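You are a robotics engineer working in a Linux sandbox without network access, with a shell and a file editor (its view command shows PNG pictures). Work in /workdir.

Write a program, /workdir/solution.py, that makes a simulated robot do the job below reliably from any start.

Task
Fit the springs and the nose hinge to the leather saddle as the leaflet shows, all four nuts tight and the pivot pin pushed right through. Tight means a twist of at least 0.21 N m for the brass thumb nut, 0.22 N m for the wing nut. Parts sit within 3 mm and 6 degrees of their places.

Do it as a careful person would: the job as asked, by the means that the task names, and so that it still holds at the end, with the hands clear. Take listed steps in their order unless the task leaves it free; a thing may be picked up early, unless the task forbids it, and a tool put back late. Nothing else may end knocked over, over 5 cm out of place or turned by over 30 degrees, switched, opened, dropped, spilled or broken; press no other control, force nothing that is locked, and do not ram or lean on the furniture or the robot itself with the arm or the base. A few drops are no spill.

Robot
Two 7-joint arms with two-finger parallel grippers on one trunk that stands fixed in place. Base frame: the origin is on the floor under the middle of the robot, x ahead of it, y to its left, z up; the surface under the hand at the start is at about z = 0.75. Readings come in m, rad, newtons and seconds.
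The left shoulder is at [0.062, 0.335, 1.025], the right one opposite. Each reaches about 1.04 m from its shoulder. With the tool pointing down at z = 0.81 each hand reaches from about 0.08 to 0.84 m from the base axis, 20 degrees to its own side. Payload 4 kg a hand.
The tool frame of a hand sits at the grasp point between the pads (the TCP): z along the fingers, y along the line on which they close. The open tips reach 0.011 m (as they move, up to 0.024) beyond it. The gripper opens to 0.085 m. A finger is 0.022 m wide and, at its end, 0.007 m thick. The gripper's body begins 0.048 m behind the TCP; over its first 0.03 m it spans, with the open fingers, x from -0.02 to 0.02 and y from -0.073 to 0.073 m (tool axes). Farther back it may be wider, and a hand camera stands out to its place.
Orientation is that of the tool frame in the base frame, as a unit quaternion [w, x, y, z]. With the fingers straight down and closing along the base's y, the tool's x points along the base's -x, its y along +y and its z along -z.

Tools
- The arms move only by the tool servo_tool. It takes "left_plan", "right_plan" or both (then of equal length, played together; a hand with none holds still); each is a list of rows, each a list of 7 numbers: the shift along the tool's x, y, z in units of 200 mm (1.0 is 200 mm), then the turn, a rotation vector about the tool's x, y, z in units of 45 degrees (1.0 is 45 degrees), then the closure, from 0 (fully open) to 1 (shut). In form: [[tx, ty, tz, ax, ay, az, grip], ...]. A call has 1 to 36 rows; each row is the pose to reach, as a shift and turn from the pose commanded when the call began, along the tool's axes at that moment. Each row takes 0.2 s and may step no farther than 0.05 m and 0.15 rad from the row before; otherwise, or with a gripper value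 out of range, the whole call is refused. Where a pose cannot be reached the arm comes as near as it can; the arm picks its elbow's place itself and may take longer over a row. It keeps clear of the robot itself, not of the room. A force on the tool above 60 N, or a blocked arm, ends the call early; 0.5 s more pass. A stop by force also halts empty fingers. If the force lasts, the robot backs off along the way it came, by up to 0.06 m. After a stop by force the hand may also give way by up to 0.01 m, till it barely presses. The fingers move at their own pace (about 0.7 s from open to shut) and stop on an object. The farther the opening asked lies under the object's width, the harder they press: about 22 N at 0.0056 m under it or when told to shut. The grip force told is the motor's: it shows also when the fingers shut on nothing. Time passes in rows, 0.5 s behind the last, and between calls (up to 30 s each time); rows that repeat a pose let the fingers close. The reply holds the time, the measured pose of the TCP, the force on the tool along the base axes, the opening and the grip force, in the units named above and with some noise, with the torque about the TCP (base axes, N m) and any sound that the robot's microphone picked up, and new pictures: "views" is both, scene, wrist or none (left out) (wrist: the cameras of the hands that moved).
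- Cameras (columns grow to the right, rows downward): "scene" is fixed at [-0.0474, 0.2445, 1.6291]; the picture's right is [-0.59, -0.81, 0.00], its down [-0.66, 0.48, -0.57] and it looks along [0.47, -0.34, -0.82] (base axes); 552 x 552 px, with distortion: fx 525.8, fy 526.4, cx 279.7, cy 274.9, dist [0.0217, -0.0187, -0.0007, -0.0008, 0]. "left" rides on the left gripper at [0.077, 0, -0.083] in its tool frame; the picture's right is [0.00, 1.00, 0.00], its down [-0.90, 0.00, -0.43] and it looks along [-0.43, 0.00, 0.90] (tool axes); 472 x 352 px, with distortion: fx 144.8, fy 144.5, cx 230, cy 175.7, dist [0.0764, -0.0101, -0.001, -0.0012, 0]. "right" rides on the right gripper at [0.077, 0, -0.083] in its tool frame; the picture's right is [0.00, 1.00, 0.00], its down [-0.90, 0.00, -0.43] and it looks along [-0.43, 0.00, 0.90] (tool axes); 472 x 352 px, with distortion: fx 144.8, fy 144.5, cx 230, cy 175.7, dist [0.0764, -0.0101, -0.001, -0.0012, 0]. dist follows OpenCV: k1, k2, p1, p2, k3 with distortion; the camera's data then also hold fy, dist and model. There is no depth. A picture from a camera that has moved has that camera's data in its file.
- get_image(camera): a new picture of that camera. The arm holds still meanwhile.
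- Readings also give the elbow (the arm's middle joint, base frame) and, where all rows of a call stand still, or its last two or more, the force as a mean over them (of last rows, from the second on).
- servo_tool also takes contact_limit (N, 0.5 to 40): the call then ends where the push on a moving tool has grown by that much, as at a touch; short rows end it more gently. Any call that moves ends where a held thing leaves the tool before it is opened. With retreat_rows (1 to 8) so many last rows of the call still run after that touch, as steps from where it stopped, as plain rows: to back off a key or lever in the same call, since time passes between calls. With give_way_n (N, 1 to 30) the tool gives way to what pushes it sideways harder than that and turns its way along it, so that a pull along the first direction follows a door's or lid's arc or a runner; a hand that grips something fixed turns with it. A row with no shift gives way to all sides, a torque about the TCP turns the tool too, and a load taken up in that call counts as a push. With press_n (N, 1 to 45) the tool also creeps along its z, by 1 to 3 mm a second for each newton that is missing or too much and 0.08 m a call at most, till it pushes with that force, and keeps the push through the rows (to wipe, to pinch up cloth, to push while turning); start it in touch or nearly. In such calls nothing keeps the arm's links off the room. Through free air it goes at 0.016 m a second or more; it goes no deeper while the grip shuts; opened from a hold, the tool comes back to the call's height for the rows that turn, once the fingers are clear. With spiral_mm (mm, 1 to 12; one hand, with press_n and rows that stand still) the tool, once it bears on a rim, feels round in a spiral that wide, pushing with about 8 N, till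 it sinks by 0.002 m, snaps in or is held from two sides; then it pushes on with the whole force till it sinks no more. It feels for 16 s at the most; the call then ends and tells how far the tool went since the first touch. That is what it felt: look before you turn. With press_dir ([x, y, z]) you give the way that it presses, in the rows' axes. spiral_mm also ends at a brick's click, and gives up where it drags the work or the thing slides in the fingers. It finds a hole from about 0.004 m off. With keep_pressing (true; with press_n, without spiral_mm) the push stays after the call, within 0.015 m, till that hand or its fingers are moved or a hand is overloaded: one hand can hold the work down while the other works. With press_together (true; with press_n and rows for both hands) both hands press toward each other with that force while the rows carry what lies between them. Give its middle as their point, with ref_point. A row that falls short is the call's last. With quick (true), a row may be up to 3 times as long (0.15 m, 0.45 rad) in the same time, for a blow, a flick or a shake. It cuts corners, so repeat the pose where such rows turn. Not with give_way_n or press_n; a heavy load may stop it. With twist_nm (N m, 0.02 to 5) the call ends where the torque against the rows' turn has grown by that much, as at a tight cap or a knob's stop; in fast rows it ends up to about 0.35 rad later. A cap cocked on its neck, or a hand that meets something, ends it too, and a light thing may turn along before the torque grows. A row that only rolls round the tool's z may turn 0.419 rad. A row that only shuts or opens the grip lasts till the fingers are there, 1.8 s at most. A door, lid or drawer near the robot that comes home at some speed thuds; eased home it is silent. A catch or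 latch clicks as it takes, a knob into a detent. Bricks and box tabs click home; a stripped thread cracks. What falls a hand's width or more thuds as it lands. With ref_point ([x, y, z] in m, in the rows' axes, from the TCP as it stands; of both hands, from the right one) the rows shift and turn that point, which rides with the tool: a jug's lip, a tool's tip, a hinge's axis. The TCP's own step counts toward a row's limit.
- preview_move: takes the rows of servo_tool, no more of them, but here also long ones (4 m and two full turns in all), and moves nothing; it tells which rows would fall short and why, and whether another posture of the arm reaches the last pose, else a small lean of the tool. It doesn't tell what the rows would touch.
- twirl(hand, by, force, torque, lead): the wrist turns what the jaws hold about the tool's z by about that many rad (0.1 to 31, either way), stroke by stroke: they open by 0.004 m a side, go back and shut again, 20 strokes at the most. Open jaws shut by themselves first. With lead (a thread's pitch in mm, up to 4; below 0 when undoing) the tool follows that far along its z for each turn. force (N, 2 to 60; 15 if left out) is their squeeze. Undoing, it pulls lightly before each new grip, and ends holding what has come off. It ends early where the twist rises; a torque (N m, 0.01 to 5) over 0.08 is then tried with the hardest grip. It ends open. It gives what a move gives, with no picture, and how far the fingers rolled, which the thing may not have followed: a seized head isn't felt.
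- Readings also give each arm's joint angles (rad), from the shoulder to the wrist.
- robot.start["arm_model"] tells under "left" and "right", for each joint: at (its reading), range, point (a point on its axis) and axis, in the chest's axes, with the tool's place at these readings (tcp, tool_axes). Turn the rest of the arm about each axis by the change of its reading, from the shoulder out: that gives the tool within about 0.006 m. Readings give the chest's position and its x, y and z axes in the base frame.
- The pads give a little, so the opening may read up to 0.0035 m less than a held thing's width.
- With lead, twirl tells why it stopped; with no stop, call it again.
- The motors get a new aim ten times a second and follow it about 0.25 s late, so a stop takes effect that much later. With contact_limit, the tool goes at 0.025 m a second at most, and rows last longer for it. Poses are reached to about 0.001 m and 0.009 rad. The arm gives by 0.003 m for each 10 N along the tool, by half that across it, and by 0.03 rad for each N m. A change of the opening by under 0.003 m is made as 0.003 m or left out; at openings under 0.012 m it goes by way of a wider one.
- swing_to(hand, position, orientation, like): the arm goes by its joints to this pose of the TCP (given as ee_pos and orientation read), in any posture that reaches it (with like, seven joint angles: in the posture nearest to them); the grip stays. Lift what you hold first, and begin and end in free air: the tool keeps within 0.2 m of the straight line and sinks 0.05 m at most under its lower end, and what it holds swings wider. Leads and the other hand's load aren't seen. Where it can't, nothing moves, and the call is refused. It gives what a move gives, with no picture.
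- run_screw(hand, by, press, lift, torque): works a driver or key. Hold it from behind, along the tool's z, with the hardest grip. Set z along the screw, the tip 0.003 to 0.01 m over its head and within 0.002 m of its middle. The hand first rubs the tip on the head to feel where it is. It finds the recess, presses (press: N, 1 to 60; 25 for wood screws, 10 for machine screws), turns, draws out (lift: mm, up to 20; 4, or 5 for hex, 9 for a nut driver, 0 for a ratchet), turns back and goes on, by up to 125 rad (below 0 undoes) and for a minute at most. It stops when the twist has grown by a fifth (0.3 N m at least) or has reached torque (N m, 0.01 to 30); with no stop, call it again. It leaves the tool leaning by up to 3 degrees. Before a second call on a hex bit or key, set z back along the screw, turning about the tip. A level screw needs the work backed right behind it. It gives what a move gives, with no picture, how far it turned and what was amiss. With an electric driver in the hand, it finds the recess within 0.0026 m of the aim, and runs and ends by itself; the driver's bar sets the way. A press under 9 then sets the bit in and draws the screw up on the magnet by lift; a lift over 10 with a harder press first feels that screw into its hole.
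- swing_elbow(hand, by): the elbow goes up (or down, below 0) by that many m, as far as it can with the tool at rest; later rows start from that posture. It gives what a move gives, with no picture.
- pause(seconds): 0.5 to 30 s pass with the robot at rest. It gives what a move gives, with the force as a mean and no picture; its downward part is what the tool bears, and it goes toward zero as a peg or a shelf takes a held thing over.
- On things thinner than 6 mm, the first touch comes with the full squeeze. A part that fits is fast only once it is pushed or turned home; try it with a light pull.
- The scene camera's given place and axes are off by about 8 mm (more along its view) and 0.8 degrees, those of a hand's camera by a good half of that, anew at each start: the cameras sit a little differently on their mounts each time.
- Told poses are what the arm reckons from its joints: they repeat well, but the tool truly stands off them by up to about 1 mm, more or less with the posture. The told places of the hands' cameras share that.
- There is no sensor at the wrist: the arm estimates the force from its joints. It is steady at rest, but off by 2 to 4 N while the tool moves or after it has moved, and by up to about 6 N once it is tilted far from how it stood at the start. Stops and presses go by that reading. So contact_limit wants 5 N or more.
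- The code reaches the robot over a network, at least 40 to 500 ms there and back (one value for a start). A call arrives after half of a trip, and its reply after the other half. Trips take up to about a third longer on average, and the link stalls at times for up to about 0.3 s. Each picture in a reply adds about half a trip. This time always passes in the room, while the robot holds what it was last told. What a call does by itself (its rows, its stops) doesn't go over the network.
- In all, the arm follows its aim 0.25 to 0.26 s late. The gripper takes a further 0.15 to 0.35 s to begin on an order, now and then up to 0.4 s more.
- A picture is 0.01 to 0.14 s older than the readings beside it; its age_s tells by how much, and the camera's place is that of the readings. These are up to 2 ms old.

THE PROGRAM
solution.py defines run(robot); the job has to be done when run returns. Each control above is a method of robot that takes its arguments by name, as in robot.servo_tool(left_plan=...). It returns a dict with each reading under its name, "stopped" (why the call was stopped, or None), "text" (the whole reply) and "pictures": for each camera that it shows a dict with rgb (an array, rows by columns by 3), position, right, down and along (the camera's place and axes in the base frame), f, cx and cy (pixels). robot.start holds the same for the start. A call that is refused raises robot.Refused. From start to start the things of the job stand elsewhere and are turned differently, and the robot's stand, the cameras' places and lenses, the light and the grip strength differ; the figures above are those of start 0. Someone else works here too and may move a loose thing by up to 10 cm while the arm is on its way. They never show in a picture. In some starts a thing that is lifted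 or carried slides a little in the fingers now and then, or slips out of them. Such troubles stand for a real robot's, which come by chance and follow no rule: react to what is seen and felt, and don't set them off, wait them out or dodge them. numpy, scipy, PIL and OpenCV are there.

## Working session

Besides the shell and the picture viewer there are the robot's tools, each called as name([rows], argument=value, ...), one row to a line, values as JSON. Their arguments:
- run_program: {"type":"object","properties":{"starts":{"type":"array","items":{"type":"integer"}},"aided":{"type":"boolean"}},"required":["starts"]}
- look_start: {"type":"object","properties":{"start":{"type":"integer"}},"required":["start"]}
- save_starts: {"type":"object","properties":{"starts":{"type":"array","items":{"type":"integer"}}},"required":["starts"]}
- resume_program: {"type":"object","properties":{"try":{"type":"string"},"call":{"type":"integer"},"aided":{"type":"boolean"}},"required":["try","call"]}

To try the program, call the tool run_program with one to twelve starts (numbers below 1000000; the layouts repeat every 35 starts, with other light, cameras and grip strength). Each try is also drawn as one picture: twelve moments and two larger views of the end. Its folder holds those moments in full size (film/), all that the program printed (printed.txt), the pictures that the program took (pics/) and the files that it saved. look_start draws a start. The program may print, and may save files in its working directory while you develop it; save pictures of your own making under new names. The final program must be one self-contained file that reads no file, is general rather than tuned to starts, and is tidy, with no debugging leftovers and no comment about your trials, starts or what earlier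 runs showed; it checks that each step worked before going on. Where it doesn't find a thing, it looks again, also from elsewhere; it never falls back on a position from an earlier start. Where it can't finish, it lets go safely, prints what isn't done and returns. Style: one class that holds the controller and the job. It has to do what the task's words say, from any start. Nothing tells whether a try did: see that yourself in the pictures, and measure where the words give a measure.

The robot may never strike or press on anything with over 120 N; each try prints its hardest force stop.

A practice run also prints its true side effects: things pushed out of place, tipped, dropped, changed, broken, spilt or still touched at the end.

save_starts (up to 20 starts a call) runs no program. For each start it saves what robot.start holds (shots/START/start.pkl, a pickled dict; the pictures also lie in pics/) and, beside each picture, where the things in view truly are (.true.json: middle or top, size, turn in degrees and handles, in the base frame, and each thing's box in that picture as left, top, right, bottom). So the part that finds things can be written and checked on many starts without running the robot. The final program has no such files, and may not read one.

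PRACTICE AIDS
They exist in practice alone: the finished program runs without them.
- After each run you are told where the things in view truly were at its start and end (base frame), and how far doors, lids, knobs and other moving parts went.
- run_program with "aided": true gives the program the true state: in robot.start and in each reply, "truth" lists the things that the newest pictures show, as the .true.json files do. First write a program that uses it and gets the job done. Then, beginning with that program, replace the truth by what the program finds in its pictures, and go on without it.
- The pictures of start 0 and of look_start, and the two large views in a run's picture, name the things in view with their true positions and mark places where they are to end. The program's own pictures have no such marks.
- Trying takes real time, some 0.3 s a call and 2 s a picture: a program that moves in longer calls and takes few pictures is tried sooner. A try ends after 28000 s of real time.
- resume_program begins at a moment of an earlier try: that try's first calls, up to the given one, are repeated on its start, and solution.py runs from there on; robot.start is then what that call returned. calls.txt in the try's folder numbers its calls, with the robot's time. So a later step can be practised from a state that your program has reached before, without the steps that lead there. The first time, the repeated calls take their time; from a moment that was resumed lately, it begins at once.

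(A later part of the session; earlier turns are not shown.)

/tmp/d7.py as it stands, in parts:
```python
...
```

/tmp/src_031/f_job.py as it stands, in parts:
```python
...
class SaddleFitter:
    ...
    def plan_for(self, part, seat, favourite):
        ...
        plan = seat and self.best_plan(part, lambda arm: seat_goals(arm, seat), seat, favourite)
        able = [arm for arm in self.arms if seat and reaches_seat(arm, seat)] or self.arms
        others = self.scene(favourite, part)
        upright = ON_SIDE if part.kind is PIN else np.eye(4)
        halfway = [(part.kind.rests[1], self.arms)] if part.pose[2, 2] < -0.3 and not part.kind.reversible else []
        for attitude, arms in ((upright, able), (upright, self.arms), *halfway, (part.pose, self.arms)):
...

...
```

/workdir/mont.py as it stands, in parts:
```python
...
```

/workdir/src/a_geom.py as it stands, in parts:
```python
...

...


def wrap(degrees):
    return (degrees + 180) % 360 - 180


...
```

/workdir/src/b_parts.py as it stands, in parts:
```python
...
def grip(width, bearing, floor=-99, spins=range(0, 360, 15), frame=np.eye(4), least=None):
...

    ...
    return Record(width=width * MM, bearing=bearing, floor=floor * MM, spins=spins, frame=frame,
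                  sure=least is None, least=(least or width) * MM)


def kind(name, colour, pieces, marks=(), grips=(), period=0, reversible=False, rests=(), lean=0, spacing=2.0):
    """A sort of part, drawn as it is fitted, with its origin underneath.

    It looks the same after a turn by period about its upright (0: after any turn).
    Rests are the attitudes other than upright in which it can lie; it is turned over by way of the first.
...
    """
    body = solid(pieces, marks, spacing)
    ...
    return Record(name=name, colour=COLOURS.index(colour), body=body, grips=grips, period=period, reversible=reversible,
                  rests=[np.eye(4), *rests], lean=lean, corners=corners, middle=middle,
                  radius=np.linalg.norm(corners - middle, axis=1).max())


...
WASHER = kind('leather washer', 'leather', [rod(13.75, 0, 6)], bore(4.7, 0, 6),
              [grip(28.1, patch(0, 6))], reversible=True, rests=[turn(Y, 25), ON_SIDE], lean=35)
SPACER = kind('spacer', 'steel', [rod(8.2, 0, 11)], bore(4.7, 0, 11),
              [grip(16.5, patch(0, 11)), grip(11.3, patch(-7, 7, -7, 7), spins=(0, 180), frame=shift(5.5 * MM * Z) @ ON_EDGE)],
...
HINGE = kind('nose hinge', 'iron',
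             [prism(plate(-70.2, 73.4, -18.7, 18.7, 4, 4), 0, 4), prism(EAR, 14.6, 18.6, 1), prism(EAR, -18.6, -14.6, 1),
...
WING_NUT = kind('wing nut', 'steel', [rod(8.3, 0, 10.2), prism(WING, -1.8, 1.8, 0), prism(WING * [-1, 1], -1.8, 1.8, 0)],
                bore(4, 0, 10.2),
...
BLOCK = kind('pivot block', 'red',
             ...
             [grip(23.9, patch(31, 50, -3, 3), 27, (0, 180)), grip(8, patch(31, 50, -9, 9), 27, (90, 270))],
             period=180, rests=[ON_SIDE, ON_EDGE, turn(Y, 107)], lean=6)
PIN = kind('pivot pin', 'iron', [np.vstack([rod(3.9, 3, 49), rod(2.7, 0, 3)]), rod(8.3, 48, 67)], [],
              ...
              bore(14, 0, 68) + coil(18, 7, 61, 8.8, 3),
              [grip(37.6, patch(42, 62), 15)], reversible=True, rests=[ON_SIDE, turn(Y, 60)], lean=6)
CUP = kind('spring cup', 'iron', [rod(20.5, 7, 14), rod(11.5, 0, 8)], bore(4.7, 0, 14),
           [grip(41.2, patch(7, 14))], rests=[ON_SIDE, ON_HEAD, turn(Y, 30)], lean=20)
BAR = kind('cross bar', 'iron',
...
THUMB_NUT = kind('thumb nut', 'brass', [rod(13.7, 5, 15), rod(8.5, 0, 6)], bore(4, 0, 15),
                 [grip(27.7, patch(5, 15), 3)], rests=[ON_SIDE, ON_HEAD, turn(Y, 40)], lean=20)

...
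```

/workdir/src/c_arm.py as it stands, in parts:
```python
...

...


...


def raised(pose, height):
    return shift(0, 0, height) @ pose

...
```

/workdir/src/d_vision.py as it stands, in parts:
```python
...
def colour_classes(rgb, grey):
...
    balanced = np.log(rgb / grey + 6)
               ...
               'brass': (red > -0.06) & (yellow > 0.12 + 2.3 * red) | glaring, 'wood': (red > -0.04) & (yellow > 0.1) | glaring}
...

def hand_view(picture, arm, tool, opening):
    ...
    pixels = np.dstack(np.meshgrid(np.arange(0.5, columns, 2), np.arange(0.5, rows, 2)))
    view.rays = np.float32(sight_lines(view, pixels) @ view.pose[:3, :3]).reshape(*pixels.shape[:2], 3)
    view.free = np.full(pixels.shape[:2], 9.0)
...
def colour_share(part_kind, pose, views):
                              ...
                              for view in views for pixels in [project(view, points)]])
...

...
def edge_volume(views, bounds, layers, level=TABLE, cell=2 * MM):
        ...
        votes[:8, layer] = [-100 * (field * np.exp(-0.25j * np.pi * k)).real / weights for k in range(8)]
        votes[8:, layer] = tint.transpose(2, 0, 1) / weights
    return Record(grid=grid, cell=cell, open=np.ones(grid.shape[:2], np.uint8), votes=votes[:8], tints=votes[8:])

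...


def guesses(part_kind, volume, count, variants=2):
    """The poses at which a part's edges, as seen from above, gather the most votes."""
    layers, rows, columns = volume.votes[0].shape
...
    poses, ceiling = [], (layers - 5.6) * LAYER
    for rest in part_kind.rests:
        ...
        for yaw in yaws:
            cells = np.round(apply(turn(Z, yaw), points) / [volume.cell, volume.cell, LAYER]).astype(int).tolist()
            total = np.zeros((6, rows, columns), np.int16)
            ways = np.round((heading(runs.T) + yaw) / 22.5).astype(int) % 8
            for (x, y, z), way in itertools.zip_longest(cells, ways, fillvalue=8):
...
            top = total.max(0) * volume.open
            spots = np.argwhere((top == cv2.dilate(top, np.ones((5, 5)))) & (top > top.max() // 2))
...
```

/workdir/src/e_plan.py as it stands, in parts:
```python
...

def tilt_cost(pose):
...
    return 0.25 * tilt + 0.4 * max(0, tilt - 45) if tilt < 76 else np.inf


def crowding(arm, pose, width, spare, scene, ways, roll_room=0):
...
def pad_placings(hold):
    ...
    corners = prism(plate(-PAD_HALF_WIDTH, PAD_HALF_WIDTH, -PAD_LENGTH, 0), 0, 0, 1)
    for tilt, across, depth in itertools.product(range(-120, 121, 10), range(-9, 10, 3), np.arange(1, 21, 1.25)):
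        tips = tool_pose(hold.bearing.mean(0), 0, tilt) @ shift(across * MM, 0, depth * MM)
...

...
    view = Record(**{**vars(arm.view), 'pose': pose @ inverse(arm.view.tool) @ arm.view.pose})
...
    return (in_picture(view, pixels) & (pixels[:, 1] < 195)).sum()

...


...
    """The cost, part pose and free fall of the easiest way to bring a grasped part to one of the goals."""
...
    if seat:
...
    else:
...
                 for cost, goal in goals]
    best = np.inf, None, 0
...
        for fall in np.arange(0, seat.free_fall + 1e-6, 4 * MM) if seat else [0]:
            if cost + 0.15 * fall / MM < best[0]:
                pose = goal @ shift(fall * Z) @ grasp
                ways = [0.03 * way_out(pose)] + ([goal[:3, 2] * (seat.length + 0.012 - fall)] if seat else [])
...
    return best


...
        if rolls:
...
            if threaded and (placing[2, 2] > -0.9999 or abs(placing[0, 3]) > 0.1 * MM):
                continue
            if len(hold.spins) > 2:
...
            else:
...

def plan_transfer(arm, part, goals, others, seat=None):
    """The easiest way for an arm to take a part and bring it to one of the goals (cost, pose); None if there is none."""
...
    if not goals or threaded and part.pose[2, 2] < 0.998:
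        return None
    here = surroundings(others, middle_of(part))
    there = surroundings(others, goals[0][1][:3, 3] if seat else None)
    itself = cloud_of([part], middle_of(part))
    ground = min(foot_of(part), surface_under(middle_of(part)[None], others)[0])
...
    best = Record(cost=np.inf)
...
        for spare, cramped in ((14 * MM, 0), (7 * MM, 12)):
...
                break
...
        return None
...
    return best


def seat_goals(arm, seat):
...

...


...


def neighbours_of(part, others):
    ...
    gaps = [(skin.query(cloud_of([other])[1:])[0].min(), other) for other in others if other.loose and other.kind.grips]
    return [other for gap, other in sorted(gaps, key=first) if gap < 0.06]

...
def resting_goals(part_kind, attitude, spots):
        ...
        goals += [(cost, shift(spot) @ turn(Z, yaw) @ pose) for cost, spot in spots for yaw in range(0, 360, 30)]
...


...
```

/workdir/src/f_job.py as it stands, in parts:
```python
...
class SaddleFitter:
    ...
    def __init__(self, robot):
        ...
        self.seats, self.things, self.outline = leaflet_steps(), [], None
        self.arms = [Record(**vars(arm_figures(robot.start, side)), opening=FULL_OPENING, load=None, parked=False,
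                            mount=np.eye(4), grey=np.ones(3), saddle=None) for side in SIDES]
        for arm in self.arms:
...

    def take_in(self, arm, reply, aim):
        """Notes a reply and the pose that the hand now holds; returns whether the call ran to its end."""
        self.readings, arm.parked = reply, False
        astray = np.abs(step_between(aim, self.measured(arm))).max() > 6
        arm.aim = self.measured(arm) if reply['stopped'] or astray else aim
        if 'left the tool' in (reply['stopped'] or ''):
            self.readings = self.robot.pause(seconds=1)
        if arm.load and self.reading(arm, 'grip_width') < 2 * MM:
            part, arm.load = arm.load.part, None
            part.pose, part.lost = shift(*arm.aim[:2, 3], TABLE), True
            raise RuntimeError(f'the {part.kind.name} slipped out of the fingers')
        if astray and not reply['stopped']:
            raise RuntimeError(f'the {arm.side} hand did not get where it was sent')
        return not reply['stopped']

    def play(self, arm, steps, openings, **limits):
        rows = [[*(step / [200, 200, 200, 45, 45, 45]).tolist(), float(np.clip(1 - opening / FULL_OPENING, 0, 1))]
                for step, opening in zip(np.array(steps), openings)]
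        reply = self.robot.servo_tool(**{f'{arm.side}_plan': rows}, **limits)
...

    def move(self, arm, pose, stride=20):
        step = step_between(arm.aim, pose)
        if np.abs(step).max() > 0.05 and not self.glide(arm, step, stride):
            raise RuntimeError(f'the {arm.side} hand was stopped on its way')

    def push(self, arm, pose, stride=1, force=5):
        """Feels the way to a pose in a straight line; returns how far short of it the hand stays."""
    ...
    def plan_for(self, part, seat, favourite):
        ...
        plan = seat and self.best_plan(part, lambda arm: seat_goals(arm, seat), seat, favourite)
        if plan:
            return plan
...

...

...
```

```bash
cd /workdir && cat > /tmp/r1.py <<'E'
import sys; sys.path.insert(0,'/workdir')
from dev import *
for k,coms in ((WING_NUT,(7,8,9,10)),(BLOCK,(19,22)),(THUMB_NUT,(8.5,)),(CUP,(8.8,)),(PIN,(44,)),(BAR,(6,)),(HINGE,(5,))):
    H=ConvexHull(k.corners)
    for c in coms:
        com=np.array([-10 if k is HINGE else 0,0,c])*MM; out=set()
        for eq in np.unique(H.equations.round(5),axis=0):
            d=-(eq[:3]@com+eq[3]); p=com+eq[:3]*d
            if (H.equations[:,:3]@p+H.equations[:,3]).max()<2e-5:
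                up=-eq[:3]; out.add((round(angle_between(up,Z)),round(np.degrees(np.arctan2(abs(up[1]),abs(up[0])))) if k.period else 0,round(d*1e3,1)))
        print(k.name,c,[tuple(map(float,o)) for o in sorted(out)])
E
python3 /tmp/r1.py; grep -h "pinpoint wing" runs/03[01]_*/log.txt | awk '{print $6,$(NF-2)}' | tr '\n' ';'
```

```text
wing nut 7 [(0.0, 0.0, 7.0), (52.0, 51.0, 10.8), (90.0, 6.0, 8.3), (90.0, 17.0, 8.3), (90.0, 20.0, 8.3), (114.0, 6.0, 8.9), (121.0, 0.0, 8.8), (124.0, 90.0, 21.7), (180.0, 0.0, 14.0)]
wing nut 8 [(0.0, 0.0, 8.0), (90.0, 6.0, 8.3), (90.0, 17.0, 8.3), (90.0, 20.0, 8.3), (121.0, 0.0, 8.2), (124.0, 90.0, 21.1), (180.0, 0.0, 13.0)]
wing nut 9 [(0.0, 0.0, 9.0), (90.0, 6.0, 8.3), (90.0, 17.0, 8.3), (90.0, 20.0, 8.3), (98.0, 17.0, 8.3), (100.0, 16.0, 8.4), (121.0, 0.0, 7.7), (124.0, 90.0, 20.6), (180.0, 0.0, 12.0)]
wing nut 10 [(0.0, 0.0, 10.0), (41.0, 62.0, 13.0), (90.0, 6.0, 8.3), (90.0, 17.0, 8.3), (90.0, 20.0, 8.3), (121.0, 0.0, 7.2), (180.0, 0.0, 11.0)]
pivot block 19 [(0.0, 0.0, 19.0), (90.0, 0.0, 13.1), (90.0, 90.0, 11.8), (180.0, 0.0, 34.8)]
pivot block 22 [(0.0, 0.0, 22.0), (90.0, 0.0, 13.1), (90.0, 90.0, 11.8), (107.0, 0.0, 13.0), (180.0, 0.0, 31.8)]
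thumb nut 8.5 [(0.0, 0.0, 8.5), (90.0, 0.0, 13.6), (180.0, 0.0, 6.5)]
spring cup 8.8 [(0.0, 0.0, 8.8), (90.0, 0.0, 20.4), (180.0, 0.0, 5.2)]
pivot pin 44 [(0.0, 0.0, 44.0), (84.0, 0.0, 7.8), (180.0, 0.0, 23.0)]
cross bar 6 [(0.0, 0.0, 6.0), (90.0, 90.0, 13.8), (164.0, 0.0, 25.6), (180.0, 0.0, 25.5)]
nose hinge 5 [(0.0, 0.0, 5.0), (90.0, 0.0, 60.2), (90.0, 90.0, 18.7), (102.0, 0.0, 59.3), (168.0, 0.0, 15.7)]
0.39 0;0.48 91;0.49 91;0.19 0;0.23 18;0.41 89;0.47 0;0.50 91;0.03 48;0.08 88;0.53 90;0.05 90;0.35 142;0.52 146;0.43 87;0.43 87;0.42 85;0.44 86;0.44 87;0.43 87;0.43 86;0.43 86;0.49 146;0.47 146;0.49 146;0.50 146;0.38 0;0.39 0;0.42 0;0.41 0;0.52 90;0.47 89;0.04 90;0.45 91;0.38 126;0.41 126;0.42 127;0.43 125;0.39 124;0.40 124;0.44 126;0.46 126;0.43 126;0.43 126;0.44 125;0.43 126;0.41 125;0.40 125;0.45 126;0.45 126;0.48 88;0.49 89;0.52 89;0.55 91;0.46 0;0.53 89;0.52 90;0.52 91;0.53 88;0.56 90;0.58 91;0.54 92;0.52 91;0.54 89;0.53 88;0.49 89;0.52 90;0.56 90;0.57 90;0.53 92;0.52 92;0.51 88;0.52 88;0.54 91;0.52 91;0.58 90;0.57 90;0.50 91;0.54 92;0.45 0;0.54 90;0.47 88;0.57 92;0.44 123;0.43 122;0.43 123;0.43 122;0.44 122;0.43 122;0.41 122;0.42 122;0.45 123;0.44 123;0.45 123;0.43 122;0.43 123;0.43 122;0.41 122;0.41 122;0.47 123;0.45 123;
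```

```bash
cd /workdir && cp -r src /tmp/src_031 && cat > /tmp/e1.py <<'E'
import sys; sys.path.insert(0,'/workdir')
from ed import *
# memory
sub('d',"return np.float32(np.stack([classes[colour] for colour in COLOURS], -1))","return np.uint8(np.stack([classes[colour] for colour in COLOURS], -1)) * 100")
sub('d','"""For each of the COLOURS, whether a pixel may show it; glare may be any bright stuff."""','"""For each of the COLOURS, 100 where a pixel may show it; glare may be any bright stuff."""')
sub('d',"return matches.sum() / (len(matches) + 1)","return matches.sum() / (len(matches) + 1) / 100")
sub('d',"votes[8:, layer] = 100 * tint.transpose","votes[8:, layer] = tint.transpose")
sub('d',"""    pad = int(part_kind.radius / volume.cell) + 2
    votes = [np.pad(each, ((0, 0), (pad, pad), (pad, pad))) for each in [*volume.votes, volume.tints[part_kind.colour]]]
""","""    votes = [*volume.votes, volume.tints[part_kind.colour]]
""")
sub('d',".astype(int) + [pad, pad, 0]",".astype(int).tolist()")
sub('d',"total += votes[way][z:z + 6, y:y + rows, x:x + columns]","total[:, cut(-y), cut(-x)] += votes[way][z:z + 6, cut(y), cut(x)]")
sub('d',"def guesses(",'''def cut(count):
    """All but the first count items, or all but the last if count is negative."""
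    return slice(count, None) if count >= 0 else slice(count)


def guesses(''')
sub('d',"view.rays = (sight_lines(view, pixels) @ view.pose[:3, :3]).reshape","view.rays = np.float32(sight_lines(view, pixels) @ view.pose[:3, :3]).reshape")
# parts
sub('b',"period=0, reversible=False, rests=(), spacing=2.0):","period=0, reversible=False, rests=(), lean=0, spacing=2.0):")
sub('b',"it is turned over by way of the first.\n","it is turned over by way of the first.\n    Let go with no more than lean, it rights itself.\n")
sub('b',"rests=[np.eye(4), *rests], corners","rests=[np.eye(4), *rests], lean=lean, corners")
sub('b',"reversible=True, rests=[turn(Y, 25)])","reversible=True, rests=[turn(Y, 25), ON_SIDE], lean=35)")
sub('b',"reversible=True, rests=[ON_SIDE])\nHINGE","reversible=True, rests=[ON_SIDE], lean=33)\nHINGE")
sub('b',"""                bore(4, 0, 10.2), [grip(16.5, patch(2, 10), 2, (90, 270)), grip(38, patch(4, 18, -7, 7), 1, (0, 180), least=16)],
                period=180, rests=[turn(Y, pitch) @ turn(Z, roll) for pitch in (90, 55) for roll in (0, 28, -28)] + [turn(Y, 135), ON_HEAD])""",
"""                bore(4, 0, 10.2),
                [grip(16.5, patch(2, 10), 2, (90, 270)), grip(38, patch(10, 18, -6, 6), 1, (0, 180), least=16),
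                 grip(21, patch(-9, 9, -6, 6), spins=(0, 180), frame=shift(10.5 * MM * Z) @ ON_EDGE, least=14)],
                period=180, lean=27,
                rests=[turn(Y, pitch) @ turn(Z, roll) for pitch in (90, 55) for roll in (0, 25, -25)] + [turn(Y, 125), ON_HEAD])""")
sub('b',"rests=[ON_SIDE, ON_EDGE, turn(Y, 107)])","rests=[ON_SIDE, ON_EDGE, turn(Y, 107)], lean=6)")
sub('b',"rests=[ON_SIDE, turn(Y, 60)])","rests=[ON_SIDE, turn(Y, 60)], lean=6)")
sub('b',"rests=[ON_SIDE, ON_HEAD, turn(Y, 30)])","rests=[ON_SIDE, ON_HEAD, turn(Y, 30)], lean=20)")
sub('b',"rests=[ON_SIDE, ON_HEAD, turn(Y, 40)])","rests=[ON_SIDE, ON_HEAD, turn(Y, 40)], lean=20)")
# planner
sub('e',"def best_goal(",'''def eased(part_kind, grasp):
    """An upright part, leant on its foot so that the hand need not tilt so far."""
    fingers = grasp[:3, 2]
    pose = turn(unit(np.cross(fingers, -Z)), np.clip(angle_between(fingers, -Z) - 50, 0, part_kind.lean))
    return raised(pose, -apply(pose, part_kind.corners)[:, 2].min())


def best_goal(''')
redef('e','best_goal','''
def best_goal(plan, goals, scene):
    """The cost, part pose and free fall of the easiest way to bring a grasped part to one of the goals."""
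    arm, seat, grasp = plan.arm, plan.seat, plan.grasp
    if seat:
        steepest = 46 if seat.kind is SPRING else 31
        goals = [(cost + 3 * max(0, 12 - rivets_in_sight(arm, goal @ shift(seat.length * Z) @ grasp)), goal)
                 for cost, goal in goals if tilt_of(goal @ grasp) < steepest]
    else:
        leant = eased(plan.part.kind, grasp)
        goals = [(cost + 0.4 * angle_between(leant[:3, 2], Z), goal @ leant) if goal[2, 2] > 0.999 else (cost, goal)
                 for cost, goal in goals]
    best = np.inf, None, 0
    for cost, goal in sorted(((cost + tilt_cost(goal @ grasp), goal) for cost, goal in goals), key=first):
        for fall in np.arange(0, seat.free_fall + 1e-6, 4 * MM) if seat else [0]:
            if cost + 0.15 * fall / MM < best[0]:
                pose = goal @ shift(fall * Z) @ grasp
                ways = [0.03 * way_out(pose)] + ([goal[:3, 2] * (seat.length + 0.012 - fall)] if seat else [])
                tight = crowding(arm, pose, plan.hold.width, 8 * MM, scene, ways, ROLL_ROOM if seat and seat.twist else 0)
                best = min(best, (cost + 0.15 * fall / MM + tight, goal, fall), key=first)
    return best


def grasps_of(part, ground, threaded):
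    """Ways to put the pads on a part: a cost, the grip, the tool's pose, and that pose in the part's frame."""
    for hold in part.kind.grips:
        poses = [part.pose if part.kind.period else unrolled(part.pose)]
        if part.kind.reversible:
            poses.append(poses[0] @ shift(part.kind.middle) @ ON_HEAD @ shift(-part.kind.middle))
        rolls = not hold.sure and abs(part.pose[2, 0]) > 0.8
        if rolls:
            poses = [unrolled(part.pose)]
        for placing, cost in pad_placings(hold):
            if threaded and (placing[2, 2] > -0.9999 or abs(placing[0, 3]) > 0.1 * MM):
                continue
            if len(hold.spins) > 2:
                pairs = [(pose @ turn(Z, spin), placing) for pose in poses for spin in hold.spins]
            else:
                middle = shift(hold.bearing.mean(0))
                pairs = [(pose, hold.frame @ middle @ turn(Z, spin) @ inverse(middle) @ placing)
                         for pose in poses for spin in hold.spins]
            for pose, grasp in pairs:
                pick = pose @ grasp
                height = lowest(hand_at(hold.width).pads, pick) - ground if pick[2, 2] < -0.24 else 0
                if height > 0:
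                    yield cost + tilt_cost(pick) + 20 * (not hold.sure) + 4 * rolls * height / MM, hold, pick, grasp
''')
redef('e','plan_transfer','''
def plan_transfer(arm, part, goals, others, seat=None):
    """The easiest way for an arm to take a part and bring it to one of the goals (cost, pose); None if there is none."""
    threaded = bool(seat and seat.twist)
    if not goals or threaded and part.pose[2, 2] < 0.998:
        return None
    here = surroundings(others, middle_of(part))
    there = surroundings(others, goals[0][1][:3, 3] if seat else None)
    itself = cloud_of([part], middle_of(part))
    ground = min(foot_of(part), surface_under(middle_of(part)[None], others)[0])
    options, endings = [], {}
    for cost, hold, pick, grasp in grasps_of(part, ground, threaded):
        if grasp.tobytes() not in endings:
            held = eased(part.kind, grasp) @ grasp if goals[0][1][2, 2] > 0.999 and not seat else grasp
            endings[grasp.tobytes()] = Record(cost=min(tilt_cost(goal @ held) for _, goal in goals[:24]), goal=None)
        if hold.sure or not seat:
            options.append(Record(cost=cost, arm=arm, part=part, seat=seat, hold=hold, pick=pick, grasp=grasp,
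                                  end=endings[grasp.tobytes()]))
    best = Record(cost=np.inf)
    for option in sorted(options, key=lambda option: option.cost + option.end.cost):
        end, pick, width = option.end, option.pick, option.hold.width
        for spare, cramped in ((14 * MM, 0), (7 * MM, 12)):
            if option.cost + cramped + end.cost >= best.cost - 2:
                break
            cost = option.cost + cramped + crowding(arm, pick, width, spare, here, [0.035 * way_out(pick)])
            if cost < best.cost and gap_to(hand_at(width + spare).rest, pick, itself) > 2 * MM:
                if end.goal is None:
                    end.cost, end.goal, _ = best_goal(option, goals, there)
                if cost + end.cost < best.cost:
                    best = Record(**{**vars(option), 'cost': cost + end.cost, 'spare': spare})
    if best.cost == np.inf:
        return None
    goals = [(cost + 0.03 * np.linalg.norm(step_between(best.pick, goal @ best.grasp)[3:]), goal) for cost, goal in goals]
    _, best.goal, best.fall = best_goal(best, goals, there)
    return best
''')
redef('e','tilt_cost','''
def tilt_cost(pose):
    tilt = tilt_of(pose)
    return 0.25 * tilt + 0.4 * max(0, tilt - 45) if tilt < 76 else np.inf
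''')
sub('e',"def rivets_in_sight(arm, pose, saddle):","def rivets_in_sight(arm, pose):")
sub('e',"pixels = project(view, apply(saddle, RIVETS))","pixels = project(view, apply(arm.saddle, RIVETS))")
redef('e','reaches_seat','''
def stance(part_kind):
    """How a part has to lie to be taken straight to its seat."""
    return ON_SIDE if part_kind is PIN else np.eye(4)


def reaches_seat(arm, seat, others):
    """Whether an arm could fill a seat if the part were handed to it."""
    handed = Record(kind=seat.kind, pose=shift(0.4, 0.4 * SIDES[arm.side], TABLE + 0.12) @ stance(seat.kind))
    return plan_transfer(arm, handed, seat_goals(arm, seat), others, seat) is not None
''')
sub('e',"return sorted(goals, key=lambda goal: goal[0])\n\n\n","return sorted(goals, key=first)\n")
sub('e',"sorted(gaps, key=lambda pair: pair[0])","sorted(gaps, key=first)")
sub('a',"def wrap(degrees):","def first(items):\n    return items[0]\n\n\ndef wrap(degrees):")
sub('c',"def raised(",'''def tilt_of(pose):
    return angle_between(pose[:3, 2], -Z)


def plumb(pose):
    """The tool pose, turned the shortest way till the fingers point down."""
    return pose @ turn(unit(np.cross(pose[:3, 2], -Z)) @ pose[:3, :3], tilt_of(pose))


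def raised(''')
sub('f',"""        able = [arm for arm in self.arms if seat and reaches_seat(arm, seat)] or self.arms
        others = self.scene(favourite, part)
        upright = ON_SIDE if part.kind is PIN else np.eye(4)
""","""        if plan:
            return plan
        others, upright = self.scene(favourite, part), stance(part.kind)
        able = [arm for arm in self.arms if seat and reaches_seat(arm, seat, self.scene(arm, part))] or self.arms
""")
E
python3 /tmp/e1.py
cat > /tmp/p1.py <<'E'
import sys; sys.path.insert(0,'/workdir')
from dev import *
for run in sorted(glob.glob('/workdir/runs/03[01]_*')):
    run=run.split('/')[-1]
    if not os.path.exists(f'/workdir/runs/{run}/state5.pkl'): continue
    F,R=fitter(run,5); last=np.zeros(3)
    for r in R:
        if r.tag=='pinpoint' and r.kind=='wing nut' and r.score>.3 and r.pose[2,2]<.9 and np.linalg.norm(r.pose[:3,3]-last)>.003:
            last=r.pose[:3,3]; part=thing_at(WING_NUT,r.pose)
            F.things=[thing_at(KINDS[n],p) for n,p,l in r.others if l or n in('board','rails','peg')]+[part]
            t=time.time(); p=F.plan_for(part,F.seats[5],F.arms[1])
            print(run,r.pics[-1],f'pitch {angle_between(r.pose[:3,2],Z):.0f} roll {np.degrees(np.arcsin(r.pose[2,1])):.0f}',say(p),f'{time.time()-t:.1f}s',p and f'h {(lowest(hand_at(p.hold.width).pads,p.pick)-foot_of(part))*1e3:.1f}',p and apply(p.grasp,tip_reach(p.hold.width)*Z)*1e3)
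E
python3 /tmp/p1.py; python3 /tmp/d7.py | head -20
```

```text
030_start2 69 pitch 91 roll 18 right down27 w38 tilt 1/63 side 0 c92 sp14 6.1s h 1.9 [ 6. -0. 14.]
031_start0 47 pitch 89 roll 21 right down27 w38 tilt 1/63 side 0 c49 sp14 3.7s h 1.3 [ 7.25 -0.   20.  ]
031_start0 57 pitch 91 roll -18 right down27 w38 tilt 11/53 side 0 c70 sp14 6.5s h -1.5 [ 7.66 -0.   15.7 ]
031_start1 53 pitch 90 roll -19 right down27 w38 tilt 10/53 side 0 c41 sp14 4.4s h 0.4 [ 5.91 -0.   12.96]
031_start1 64 pitch 142 roll -11 None 7.1s None None
031_start1 74 pitch 87 roll 26 None 8.5s None None
031_start1 98 pitch 146 roll -20 None 7.1s None None
031_start14 60 pitch 90 roll -0 right down27 w38 tilt 0/63 side 0 c44 sp14 3.3s h 1.0 [ 7.25 -0.   14.  ]
031_start14 65 pitch 89 roll -17 right down27 w38 tilt 9/53 side 0 c42 sp14 3.1s h 0.6 [ 6.43 -0.   15.91]
031_start14 75 pitch 91 roll 19 right down27 w38 tilt 1/63 side 0 c55 sp14 3.3s h 2.1 [ 6. -0. 14.]
031_start14 80 pitch 126 roll 1 None 7.0s None None
031_start22 64 pitch 88 roll -18 right down20 w38 tilt 18/50 side 0 c42 sp14 3.2s h 0.0 [ 5.49 -0.   15.19]
031_start22 68 pitch 89 roll 18 right down27 w38 tilt 9/53 side 0 c43 sp14 3.2s h 1.0 [ 5.91 -0.   12.96]
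031_start22 72 pitch 89 roll 19 right down27 w38 tilt 9/53 side 0 c42 sp14 3.1s h 0.6 [ 6.43 -0.   15.91]
031_start22 76 pitch 91 roll 19 right down91 w21 tilt 1/1 side 1 c26 sp14 10.4s h 0.8 [ 7.25 -6.   10.5 ]
031_start7 55 pitch 90 roll -0 right down27 w38 tilt 0/63 side 0 c43 sp14 3.9s h 1.0 [ 7.25 -0.   14.  ]
031_start7 60 pitch 88 roll 17 right down27 w38 tilt 8/53 side 0 c54 sp14 3.5s h 2.2 [ 5.2  -0.   16.13]
031_start7 65 pitch 92 roll 18 right down27 w38 tilt 12/53 side 0 c58 sp14 3.4s h 2.4 [ 3.45 -0.   13.39]
031_start7 70 pitch 123 roll -1 None 7.3s None None
22 404 MB
         5848056 function calls (5848044 primitive calls) in 80.039 seconds

   Ordered by: internal time
   List reduced from 212 to 7 due to restriction <7>

   ncalls  tottime  percall  cumtime  percall filename:lineno(function)
       12   37.402    3.117   39.746    3.312 /workdir/src/d_vision.py:283(guesses)
   121314   13.798    0.000   13.798    0.000 {method 'reduce' of 'numpy.ufunc' objects}
        3    5.949    1.983   31.852   10.617 /workdir/src/d_vision.py:258(edge_volume)
    17332    5.017    0.000    5.578    0.000 /workdir/src/a_geom.py:177(project)
    20466    3.646    0.000    3.646    0.000 {remap}
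    17332    1.905    0.000    9.063    0.001 /workdir/src/d_vision.py:52(is_shown)
```

```bash
cd /workdir && cat > /tmp/e2.py <<'E'
import sys; sys.path.insert(0,'/workdir')
from ed import *
redef('d','cut','')
sub('d',"    votes = [*volume.votes, volume.tints[part_kind.colour]]\n","    votes = [each.ravel() for each in [*volume.votes, volume.tints[part_kind.colour]]]\n")
sub('d',".astype(int).tolist()",".astype(int)")
sub('d',"""            for (x, y, z), way in itertools.zip_longest(cells, ways, fillvalue=8):
                total[:, cut(-y), cut(-x)] += votes[way][z:z + 6, cut(y), cut(x)]
""","""            for offset, way in itertools.zip_longest(cells @ [1, columns, rows * columns], ways, fillvalue=8):
                shifted = votes[way][max(offset, 0):offset + total.size]
                total.ravel()[max(-offset, 0):][:len(shifted)] += shifted
""")
sub('b',"grip(38, patch(10, 18, -6, 6), 1, (0, 180), least=16)","grip(38, patch(10, 18, -6, 6), spins=(0, 180), least=16)")
sub('b',"sure=least is None, least=(least or width) * MM)","sure=least is None, least=(least or width) * MM, placings=None)")
sub('e',"range(-120, 121, 10)","range(-170, 181, 10)")
sub('e',"        for placing, cost in pad_placings(hold):\n","        hold.placings = hold.placings or list(pad_placings(hold))\n        for placing, cost in hold.placings:\n")
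sub('f',"halfway = [(part.kind.rests[1], self.arms)]","halfway = [(turn(Y, 78), self.arms)]")
sub('b',"in which it can lie; it is turned over by way of the first.\n    Let go","in which it can lie. Let go")
E
python3 /tmp/e2.py; python3 -m cProfile -s tottime /tmp/p1.py | cut -c1-150 | head -40 | grep -v "pitch [89]"; python3 /tmp/d7.py | head -12 | cut -c1-120
```

```text
031_start1 64 pitch 142 roll -11 right down142 w38 tilt 13/8 side -11 c49 sp14 7.2s h 0.6 [ 6.32 -0.   12.95]
031_start1 98 pitch 146 roll -20 right down78 w38 tilt 20/72 side 20 c95 sp7 4.0s h 2.0 [-4.7  -0.   17.87]
031_start14 80 pitch 126 roll 1 right down78 w38 tilt 6/42 side 0 c45 sp14 4.1s h 2.4 [ 1.95 -0.   15.13]
031_start7 70 pitch 123 roll -1 left down27 w38 tilt 43/53 side 0 c81 sp14 1.7s h 1.3 [-0.06 -0.    7.92]
         94888633 function calls (94871721 primitive calls) in 96.613 seconds

   Ordered by: internal time

   ncalls  tottime  percall  cumtime  percall filename:lineno(function)
  2317983    7.656    0.000    7.656    0.000 {method 'reduce' of 'numpy.ufunc' objects}
    67886    6.951    0.000   32.754    0.000 e_plan.py:104(grasps_of)
  2059265    6.334    0.000   14.545    0.000 a_geom.py:65(angle_between)
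   776192    4.807    0.000    4.901    0.000 a_geom.py:53(apply)
  1058426    4.549    0.000    4.549    0.000 {Rodrigues}
    38517    4.284    0.000   12.191    0.000 c_arm.py:57(gap_to)
  2193488    3.898    0.000    3.898    0.000 _methods.py:98(_clip)
  2838647    3.756    0.000    5.218    0.000 _twodim_base_impl.py:176(eye)
  1005749    3.294    0.000    5.139    0.000 a_geom.py:46(inverse)
  1058426    3.216    0.000    9.855    0.000 a_geom.py:29(turn)
   200013    2.563    0.000    8.400    0.000 numeric.py:1556(cross)
    59286    2.325    0.000   14.361    0.000 c_arm.py:91(posture)
  1694700    2.155    0.000   16.062    0.000 e_plan.py:143(<genexpr>)
  1203468    2.079    0.000    3.263    0.000 numeric.py:1420(normalize_axis_tuple)
  2193488    1.772    0.000    8.545    0.000 fromnumeric.py:2241(clip)
  1834132    1.670    0.000   14.495    0.000 c_arm.py:13(tilt_of)
22 403 MB
         5841389 function calls (5841377 primitive calls) in 56.669 seconds

   Ordered by: internal time
   List reduced from 210 to 7 due to restriction <7>

   ncalls  tottime  percall  cumtime  percall filename:lineno(function)
       12   14.748    1.229   16.968    1.414 /workdir/src/d_vision.py:278(guesses)
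   121152   13.748    0.000   13.748    0.000 {method 'reduce' of 'numpy.ufunc' objects}
        3    5.738    1.913   31.445   10.482 /workdir/src/d_vision.py:258(edge_volume)
    17304    4.945    0.000    5.509    0.000 /workdir/src/a_geom.py:177(project)
    20440    3.623    0.000    3.623    0.000 {remap}
```

```bash
cd /workdir && cat > /tmp/e3.py <<'E'
import sys; sys.path.insert(0,'/workdir')
from ed import *
redef('f','take_in','''
    def take_in(self, arm, reply, aim):
        """Notes a reply and the pose that the hand now holds; returns whether the call ran to its end."""
        self.readings, arm.parked = reply, False
        give = 6 + 0.5 * np.linalg.norm(self.reading(arm, 'contact_force'))
        astray = np.abs(step_between(aim, self.measured(arm))).max() > give
        arm.aim = self.measured(arm) if reply['stopped'] or astray else aim
        arm.slipping = 'left the tool' in (reply['stopped'] or '')
        if arm.slipping:
            self.readings = self.robot.pause(seconds=1)
        if arm.load and self.reading(arm, 'grip_width') < 2 * MM:
            part, arm.load = arm.load.part, None
            part.pose, part.lost = shift(*arm.aim[:2, 3], TABLE), True
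            raise RuntimeError(f'the {part.kind.name} slipped out of the fingers')
        if astray and not reply['stopped']:
            raise RuntimeError(f'the {arm.side} hand did not get where it was sent')
        return not reply['stopped']
''')
sub('f',"load=None, parked=False,\n                            mount","load=None, parked=False,\n                            slipping=False, mount")
redef('f','move','''
    def move(self, arm, pose, stride=20):
        while np.abs(step := step_between(arm.aim, pose)).max() > 0.05 and not self.glide(arm, step, stride):
            if not arm.slipping:
                raise RuntimeError(f'the {arm.side} hand was stopped on its way')
''')
redef('f','travel','''
    def is_clear(self, arm, path, points, margin):
        return all(room_round(pose, self.reading(arm, 'grip_width'), points, arm.load) > margin for pose in path)

    def travel(self, arm, pose, roll_room=0):
        """Takes the hand to a pose; where the arm knows no direct way, the hand is held plumb in between."""
        try:
            self.swing(arm, pose, roll_room)
        except self.robot.Refused:
            for each in (arm.aim, pose):
                between = reachable(arm, raised(plumb(each), TABLE + 0.25 - each[2, 3]))
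                if between is not None:
                    self.swing(arm, between)
            self.swing(arm, pose, roll_room)

    def swing(self, arm, pose, roll_room=0):
        """Takes the hand to a pose on the lowest way that clears everything."""
        points, step = cloud_of(self.scene(arm)), step_between(arm.aim, pose)
        if (np.linalg.norm(step[:3]) < 200 and np.linalg.norm(step[3:]) < 25 and not roll_room
                and self.is_clear(arm, line(arm.aim, pose, 8), points, 0.02)):
            return self.move(arm, pose)
        for level in np.arange(min(arm.aim[2, 3], pose[2, 3]), TABLE + 0.45, 0.025):
            begin, end = at_level(arm, arm.aim, level), at_level(arm, pose, level, roll_room)
            goal = posture(arm, end, roll_room)
            if goal is None or not self.is_clear(arm, [begin, *line(begin, end, 16)], points, 0.03):
                continue
            self.move(arm, begin, 30)
            joints = np.degrees(self.reading(arm, 'joint angles')) * arm.signs
            if self.is_clear(arm, [tool_at(arm, each) for each in np.linspace(joints, goal, 30)], points, 0.024):
                reply = self.robot.swing_to(
                    hand=arm.side, position=end[:3, 3].tolist(), like=np.radians(goal * arm.signs).tolist(),
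                    orientation=np.roll(Rotation.from_matrix(end[:3, :3]).as_quat(), 1).tolist())
                if self.take_in(arm, reply, end):
                    return self.move(arm, pose, 12)
                if not arm.slipping:
                    raise RuntimeError(f'the {arm.side} arm was stopped on its way')
        raise self.robot.Refused(f'the {arm.side} arm finds no free way')
''')
sub('f',"""            raise RuntimeError(f'the fingers met something beside the {part.kind.name}')
""","""            raise RuntimeError(f'the fingers met something beside the {part.kind.name}')
        if not hold.sure and lowest(hand_at(hold.width).pads, plan.pick) < foot_of(part) + 4 * MM:
            self.push(arm, raised(plan.pick, -6 * MM), 0.5)
            self.move(arm, raised(arm.aim, tip_reach(hold.width) - tip_reach(arm.opening) + 0.5 * MM))
""")
sub('f',"""        load = arm.load
        if load.hold.sure:
            pose = view.tool""","""        load = arm.load
        if load.hold.sure:
            pose = view.tool""")
redef('f','lay_aside','''
    def lay_aside(self, arm):
        """Puts a held part down on a free spot, or else back where it was taken."""
        load, others = arm.load, self.scene(arm)
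        load.seat, origin = None, load.pick @ inverse(load.ideal)
        spots = free_spots(load.part.kind, others, self.outline, [arm], arm.aim[:3, 3])
        goals = [goal for attitude in (load.goal, origin) for goal in resting_goals(load.part.kind, attitude, spots)]
        _, goal, _ = best_goal(load, with_turning(goals, arm.aim, load.grasp), surroundings(others, None))
        self.put_down(arm, origin if goal is None else goal)
''')
sub('e',"""    goals = [(cost + 0.03 * np.linalg.norm(step_between(best.pick, goal @ best.grasp)[3:]), goal) for cost, goal in goals]
    _, best.goal, best.fall = best_goal(best, goals, there)
""","""    _, best.goal, best.fall = best_goal(best, with_turning(goals, best.pick, best.grasp), there)
""")
sub('e',"def grasps_of(",'''def with_turning(goals, tool, grasp):
    """The goals, made dearer by how far the hand has to turn for them."""
    return [(cost + 0.03 * np.linalg.norm(step_between(tool, goal @ grasp)[3:]), goal) for cost, goal in goals]


def grasps_of(''')
E
python3 /tmp/e3.py; cat > /tmp/s1.py <<'E'
import sys; sys.path.insert(0,'/workdir')
from dev import *
S=leaflet_steps()
for run in ['030_start2','031_start0','031_start1','031_start7','031_start11','031_start14','031_start22']:
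    R=records(run); out=[]
    for r in R:
        if r.tag!='is_seated': continue
        vs=[view_of(R,n) for n in r.pics]; sad=vs[-1].saddle
        k=min(range(18),key=lambda k:np.linalg.norm((sad@S[k].pose-r.guess)[:3,3])+9*(S[k].kind.name!=r.kind))
        def sc(j,upto):
            m=[masking(v,[Record(kind=s.kind,pose=sad@s.pose) for s in S[:upto]]) for v in vs]
            f=fit(S[j].kind,sad@S[j].pose,m,(1,1,2,3,3,3)); return f'{f.score:.2f}({np.linalg.norm(middle_of(f)-apply(sad@S[j].pose,S[j].kind.middle))*1e3:.1f})'
        out.append(f'{k}:{sc(k,k)} no{k+1}:{sc(k+1,k+1)}')
    print(run,' | '.join(out))
E
python3 /tmp/s1.py
```

```text
030_start2 0:0.38(2.0) no1:0.02(1.1) | 1:0.37(1.4) no2:0.00(0.0) | 2:0.16(1.3) no3:0.02(0.6) | 3:0.17(3.3) no4:0.05(0.5) | 3:0.16(1.3) no4:0.08(1.3) | 4:0.60(1.3) no5:0.03(3.6)
031_start0 0:0.38(0.7) no1:0.02(1.0) | 1:0.46(1.3) no2:0.01(1.2) | 2:0.18(1.6) no3:0.02(1.2) | 3:0.19(1.4) no4:0.09(0.7) | 4:0.62(1.0) no5:0.06(2.8)
031_start1 0:0.35(0.8) no1:0.01(0.6) | 1:0.23(1.8) no2:0.00(1.2) | 2:0.14(1.8) no3:0.01(1.5) | 2:0.17(0.9) no3:0.03(0.6) | 3:0.13(2.1) no4:0.08(1.1) | 3:0.18(0.9) no4:0.06(0.5) | 4:0.48(0.8) no5:0.02(5.6)
031_start7 0:0.40(1.1) no1:0.02(0.7) | 1:0.33(0.5) no2:0.01(0.8) | 2:0.12(1.3) no3:0.05(1.5) | 2:0.21(0.4) no3:0.04(1.6) | 3:0.16(1.7) no4:0.10(0.2) | 4:0.60(1.3) no5:0.04(0.7)
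031_start11 0:0.21(0.3) no1:0.02(1.0) | 1:0.31(0.8) no2:0.00(2.3) | 2:0.10(1.7) no3:0.02(0.5) | 2:0.18(1.0) no3:0.04(1.1) | 3:0.12(2.2) no4:0.08(1.1) | 3:0.17(0.8) no4:0.06(0.7) | 4:0.51(1.2) no5:0.03(2.7) | 7:0.44(3.1) no8:0.03(0.4) | 7:0.22(1.4) no8:0.04(0.9) | 8:0.35(1.8) no9:0.08(1.3) | 9:0.37(2.7) no10:0.06(1.4) | 9:0.50(1.7) no10:0.05(1.6) | 10:0.35(0.8) no11:0.05(0.4) | 11:0.34(0.7) no12:0.06(0.7) | 12:0.34(0.6) no13:0.04(0.3) | 13:0.29(1.0) no14:0.04(0.6) | 14:0.36(0.9) no15:0.09(0.5) | 15:0.40(0.8) no16:0.04(1.9)
031_start14 0:0.29(1.2) no1:0.02(0.1) | 1:0.36(0.6) no2:0.00(2.0) | 2:0.13(2.3) no3:0.03(0.7) | 2:0.19(0.5) no3:0.04(1.1) | 3:0.16(2.3) no4:0.09(0.5) | 4:0.59(1.6) no5:0.04(2.7)
031_start22 0:0.40(1.4) no1:0.00(0.0) | 1:0.43(0.1) no2:0.04(1.7) | 2:0.28(1.7) no3:0.05(1.3) | 2:0.22(0.6) no3:0.05(1.4) | 3:0.22(2.0) no4:0.10(0.8) | 3:0.22(1.1) no4:0.09(0.5) | 4:0.66(1.4) no5:0.04(4.6)
```

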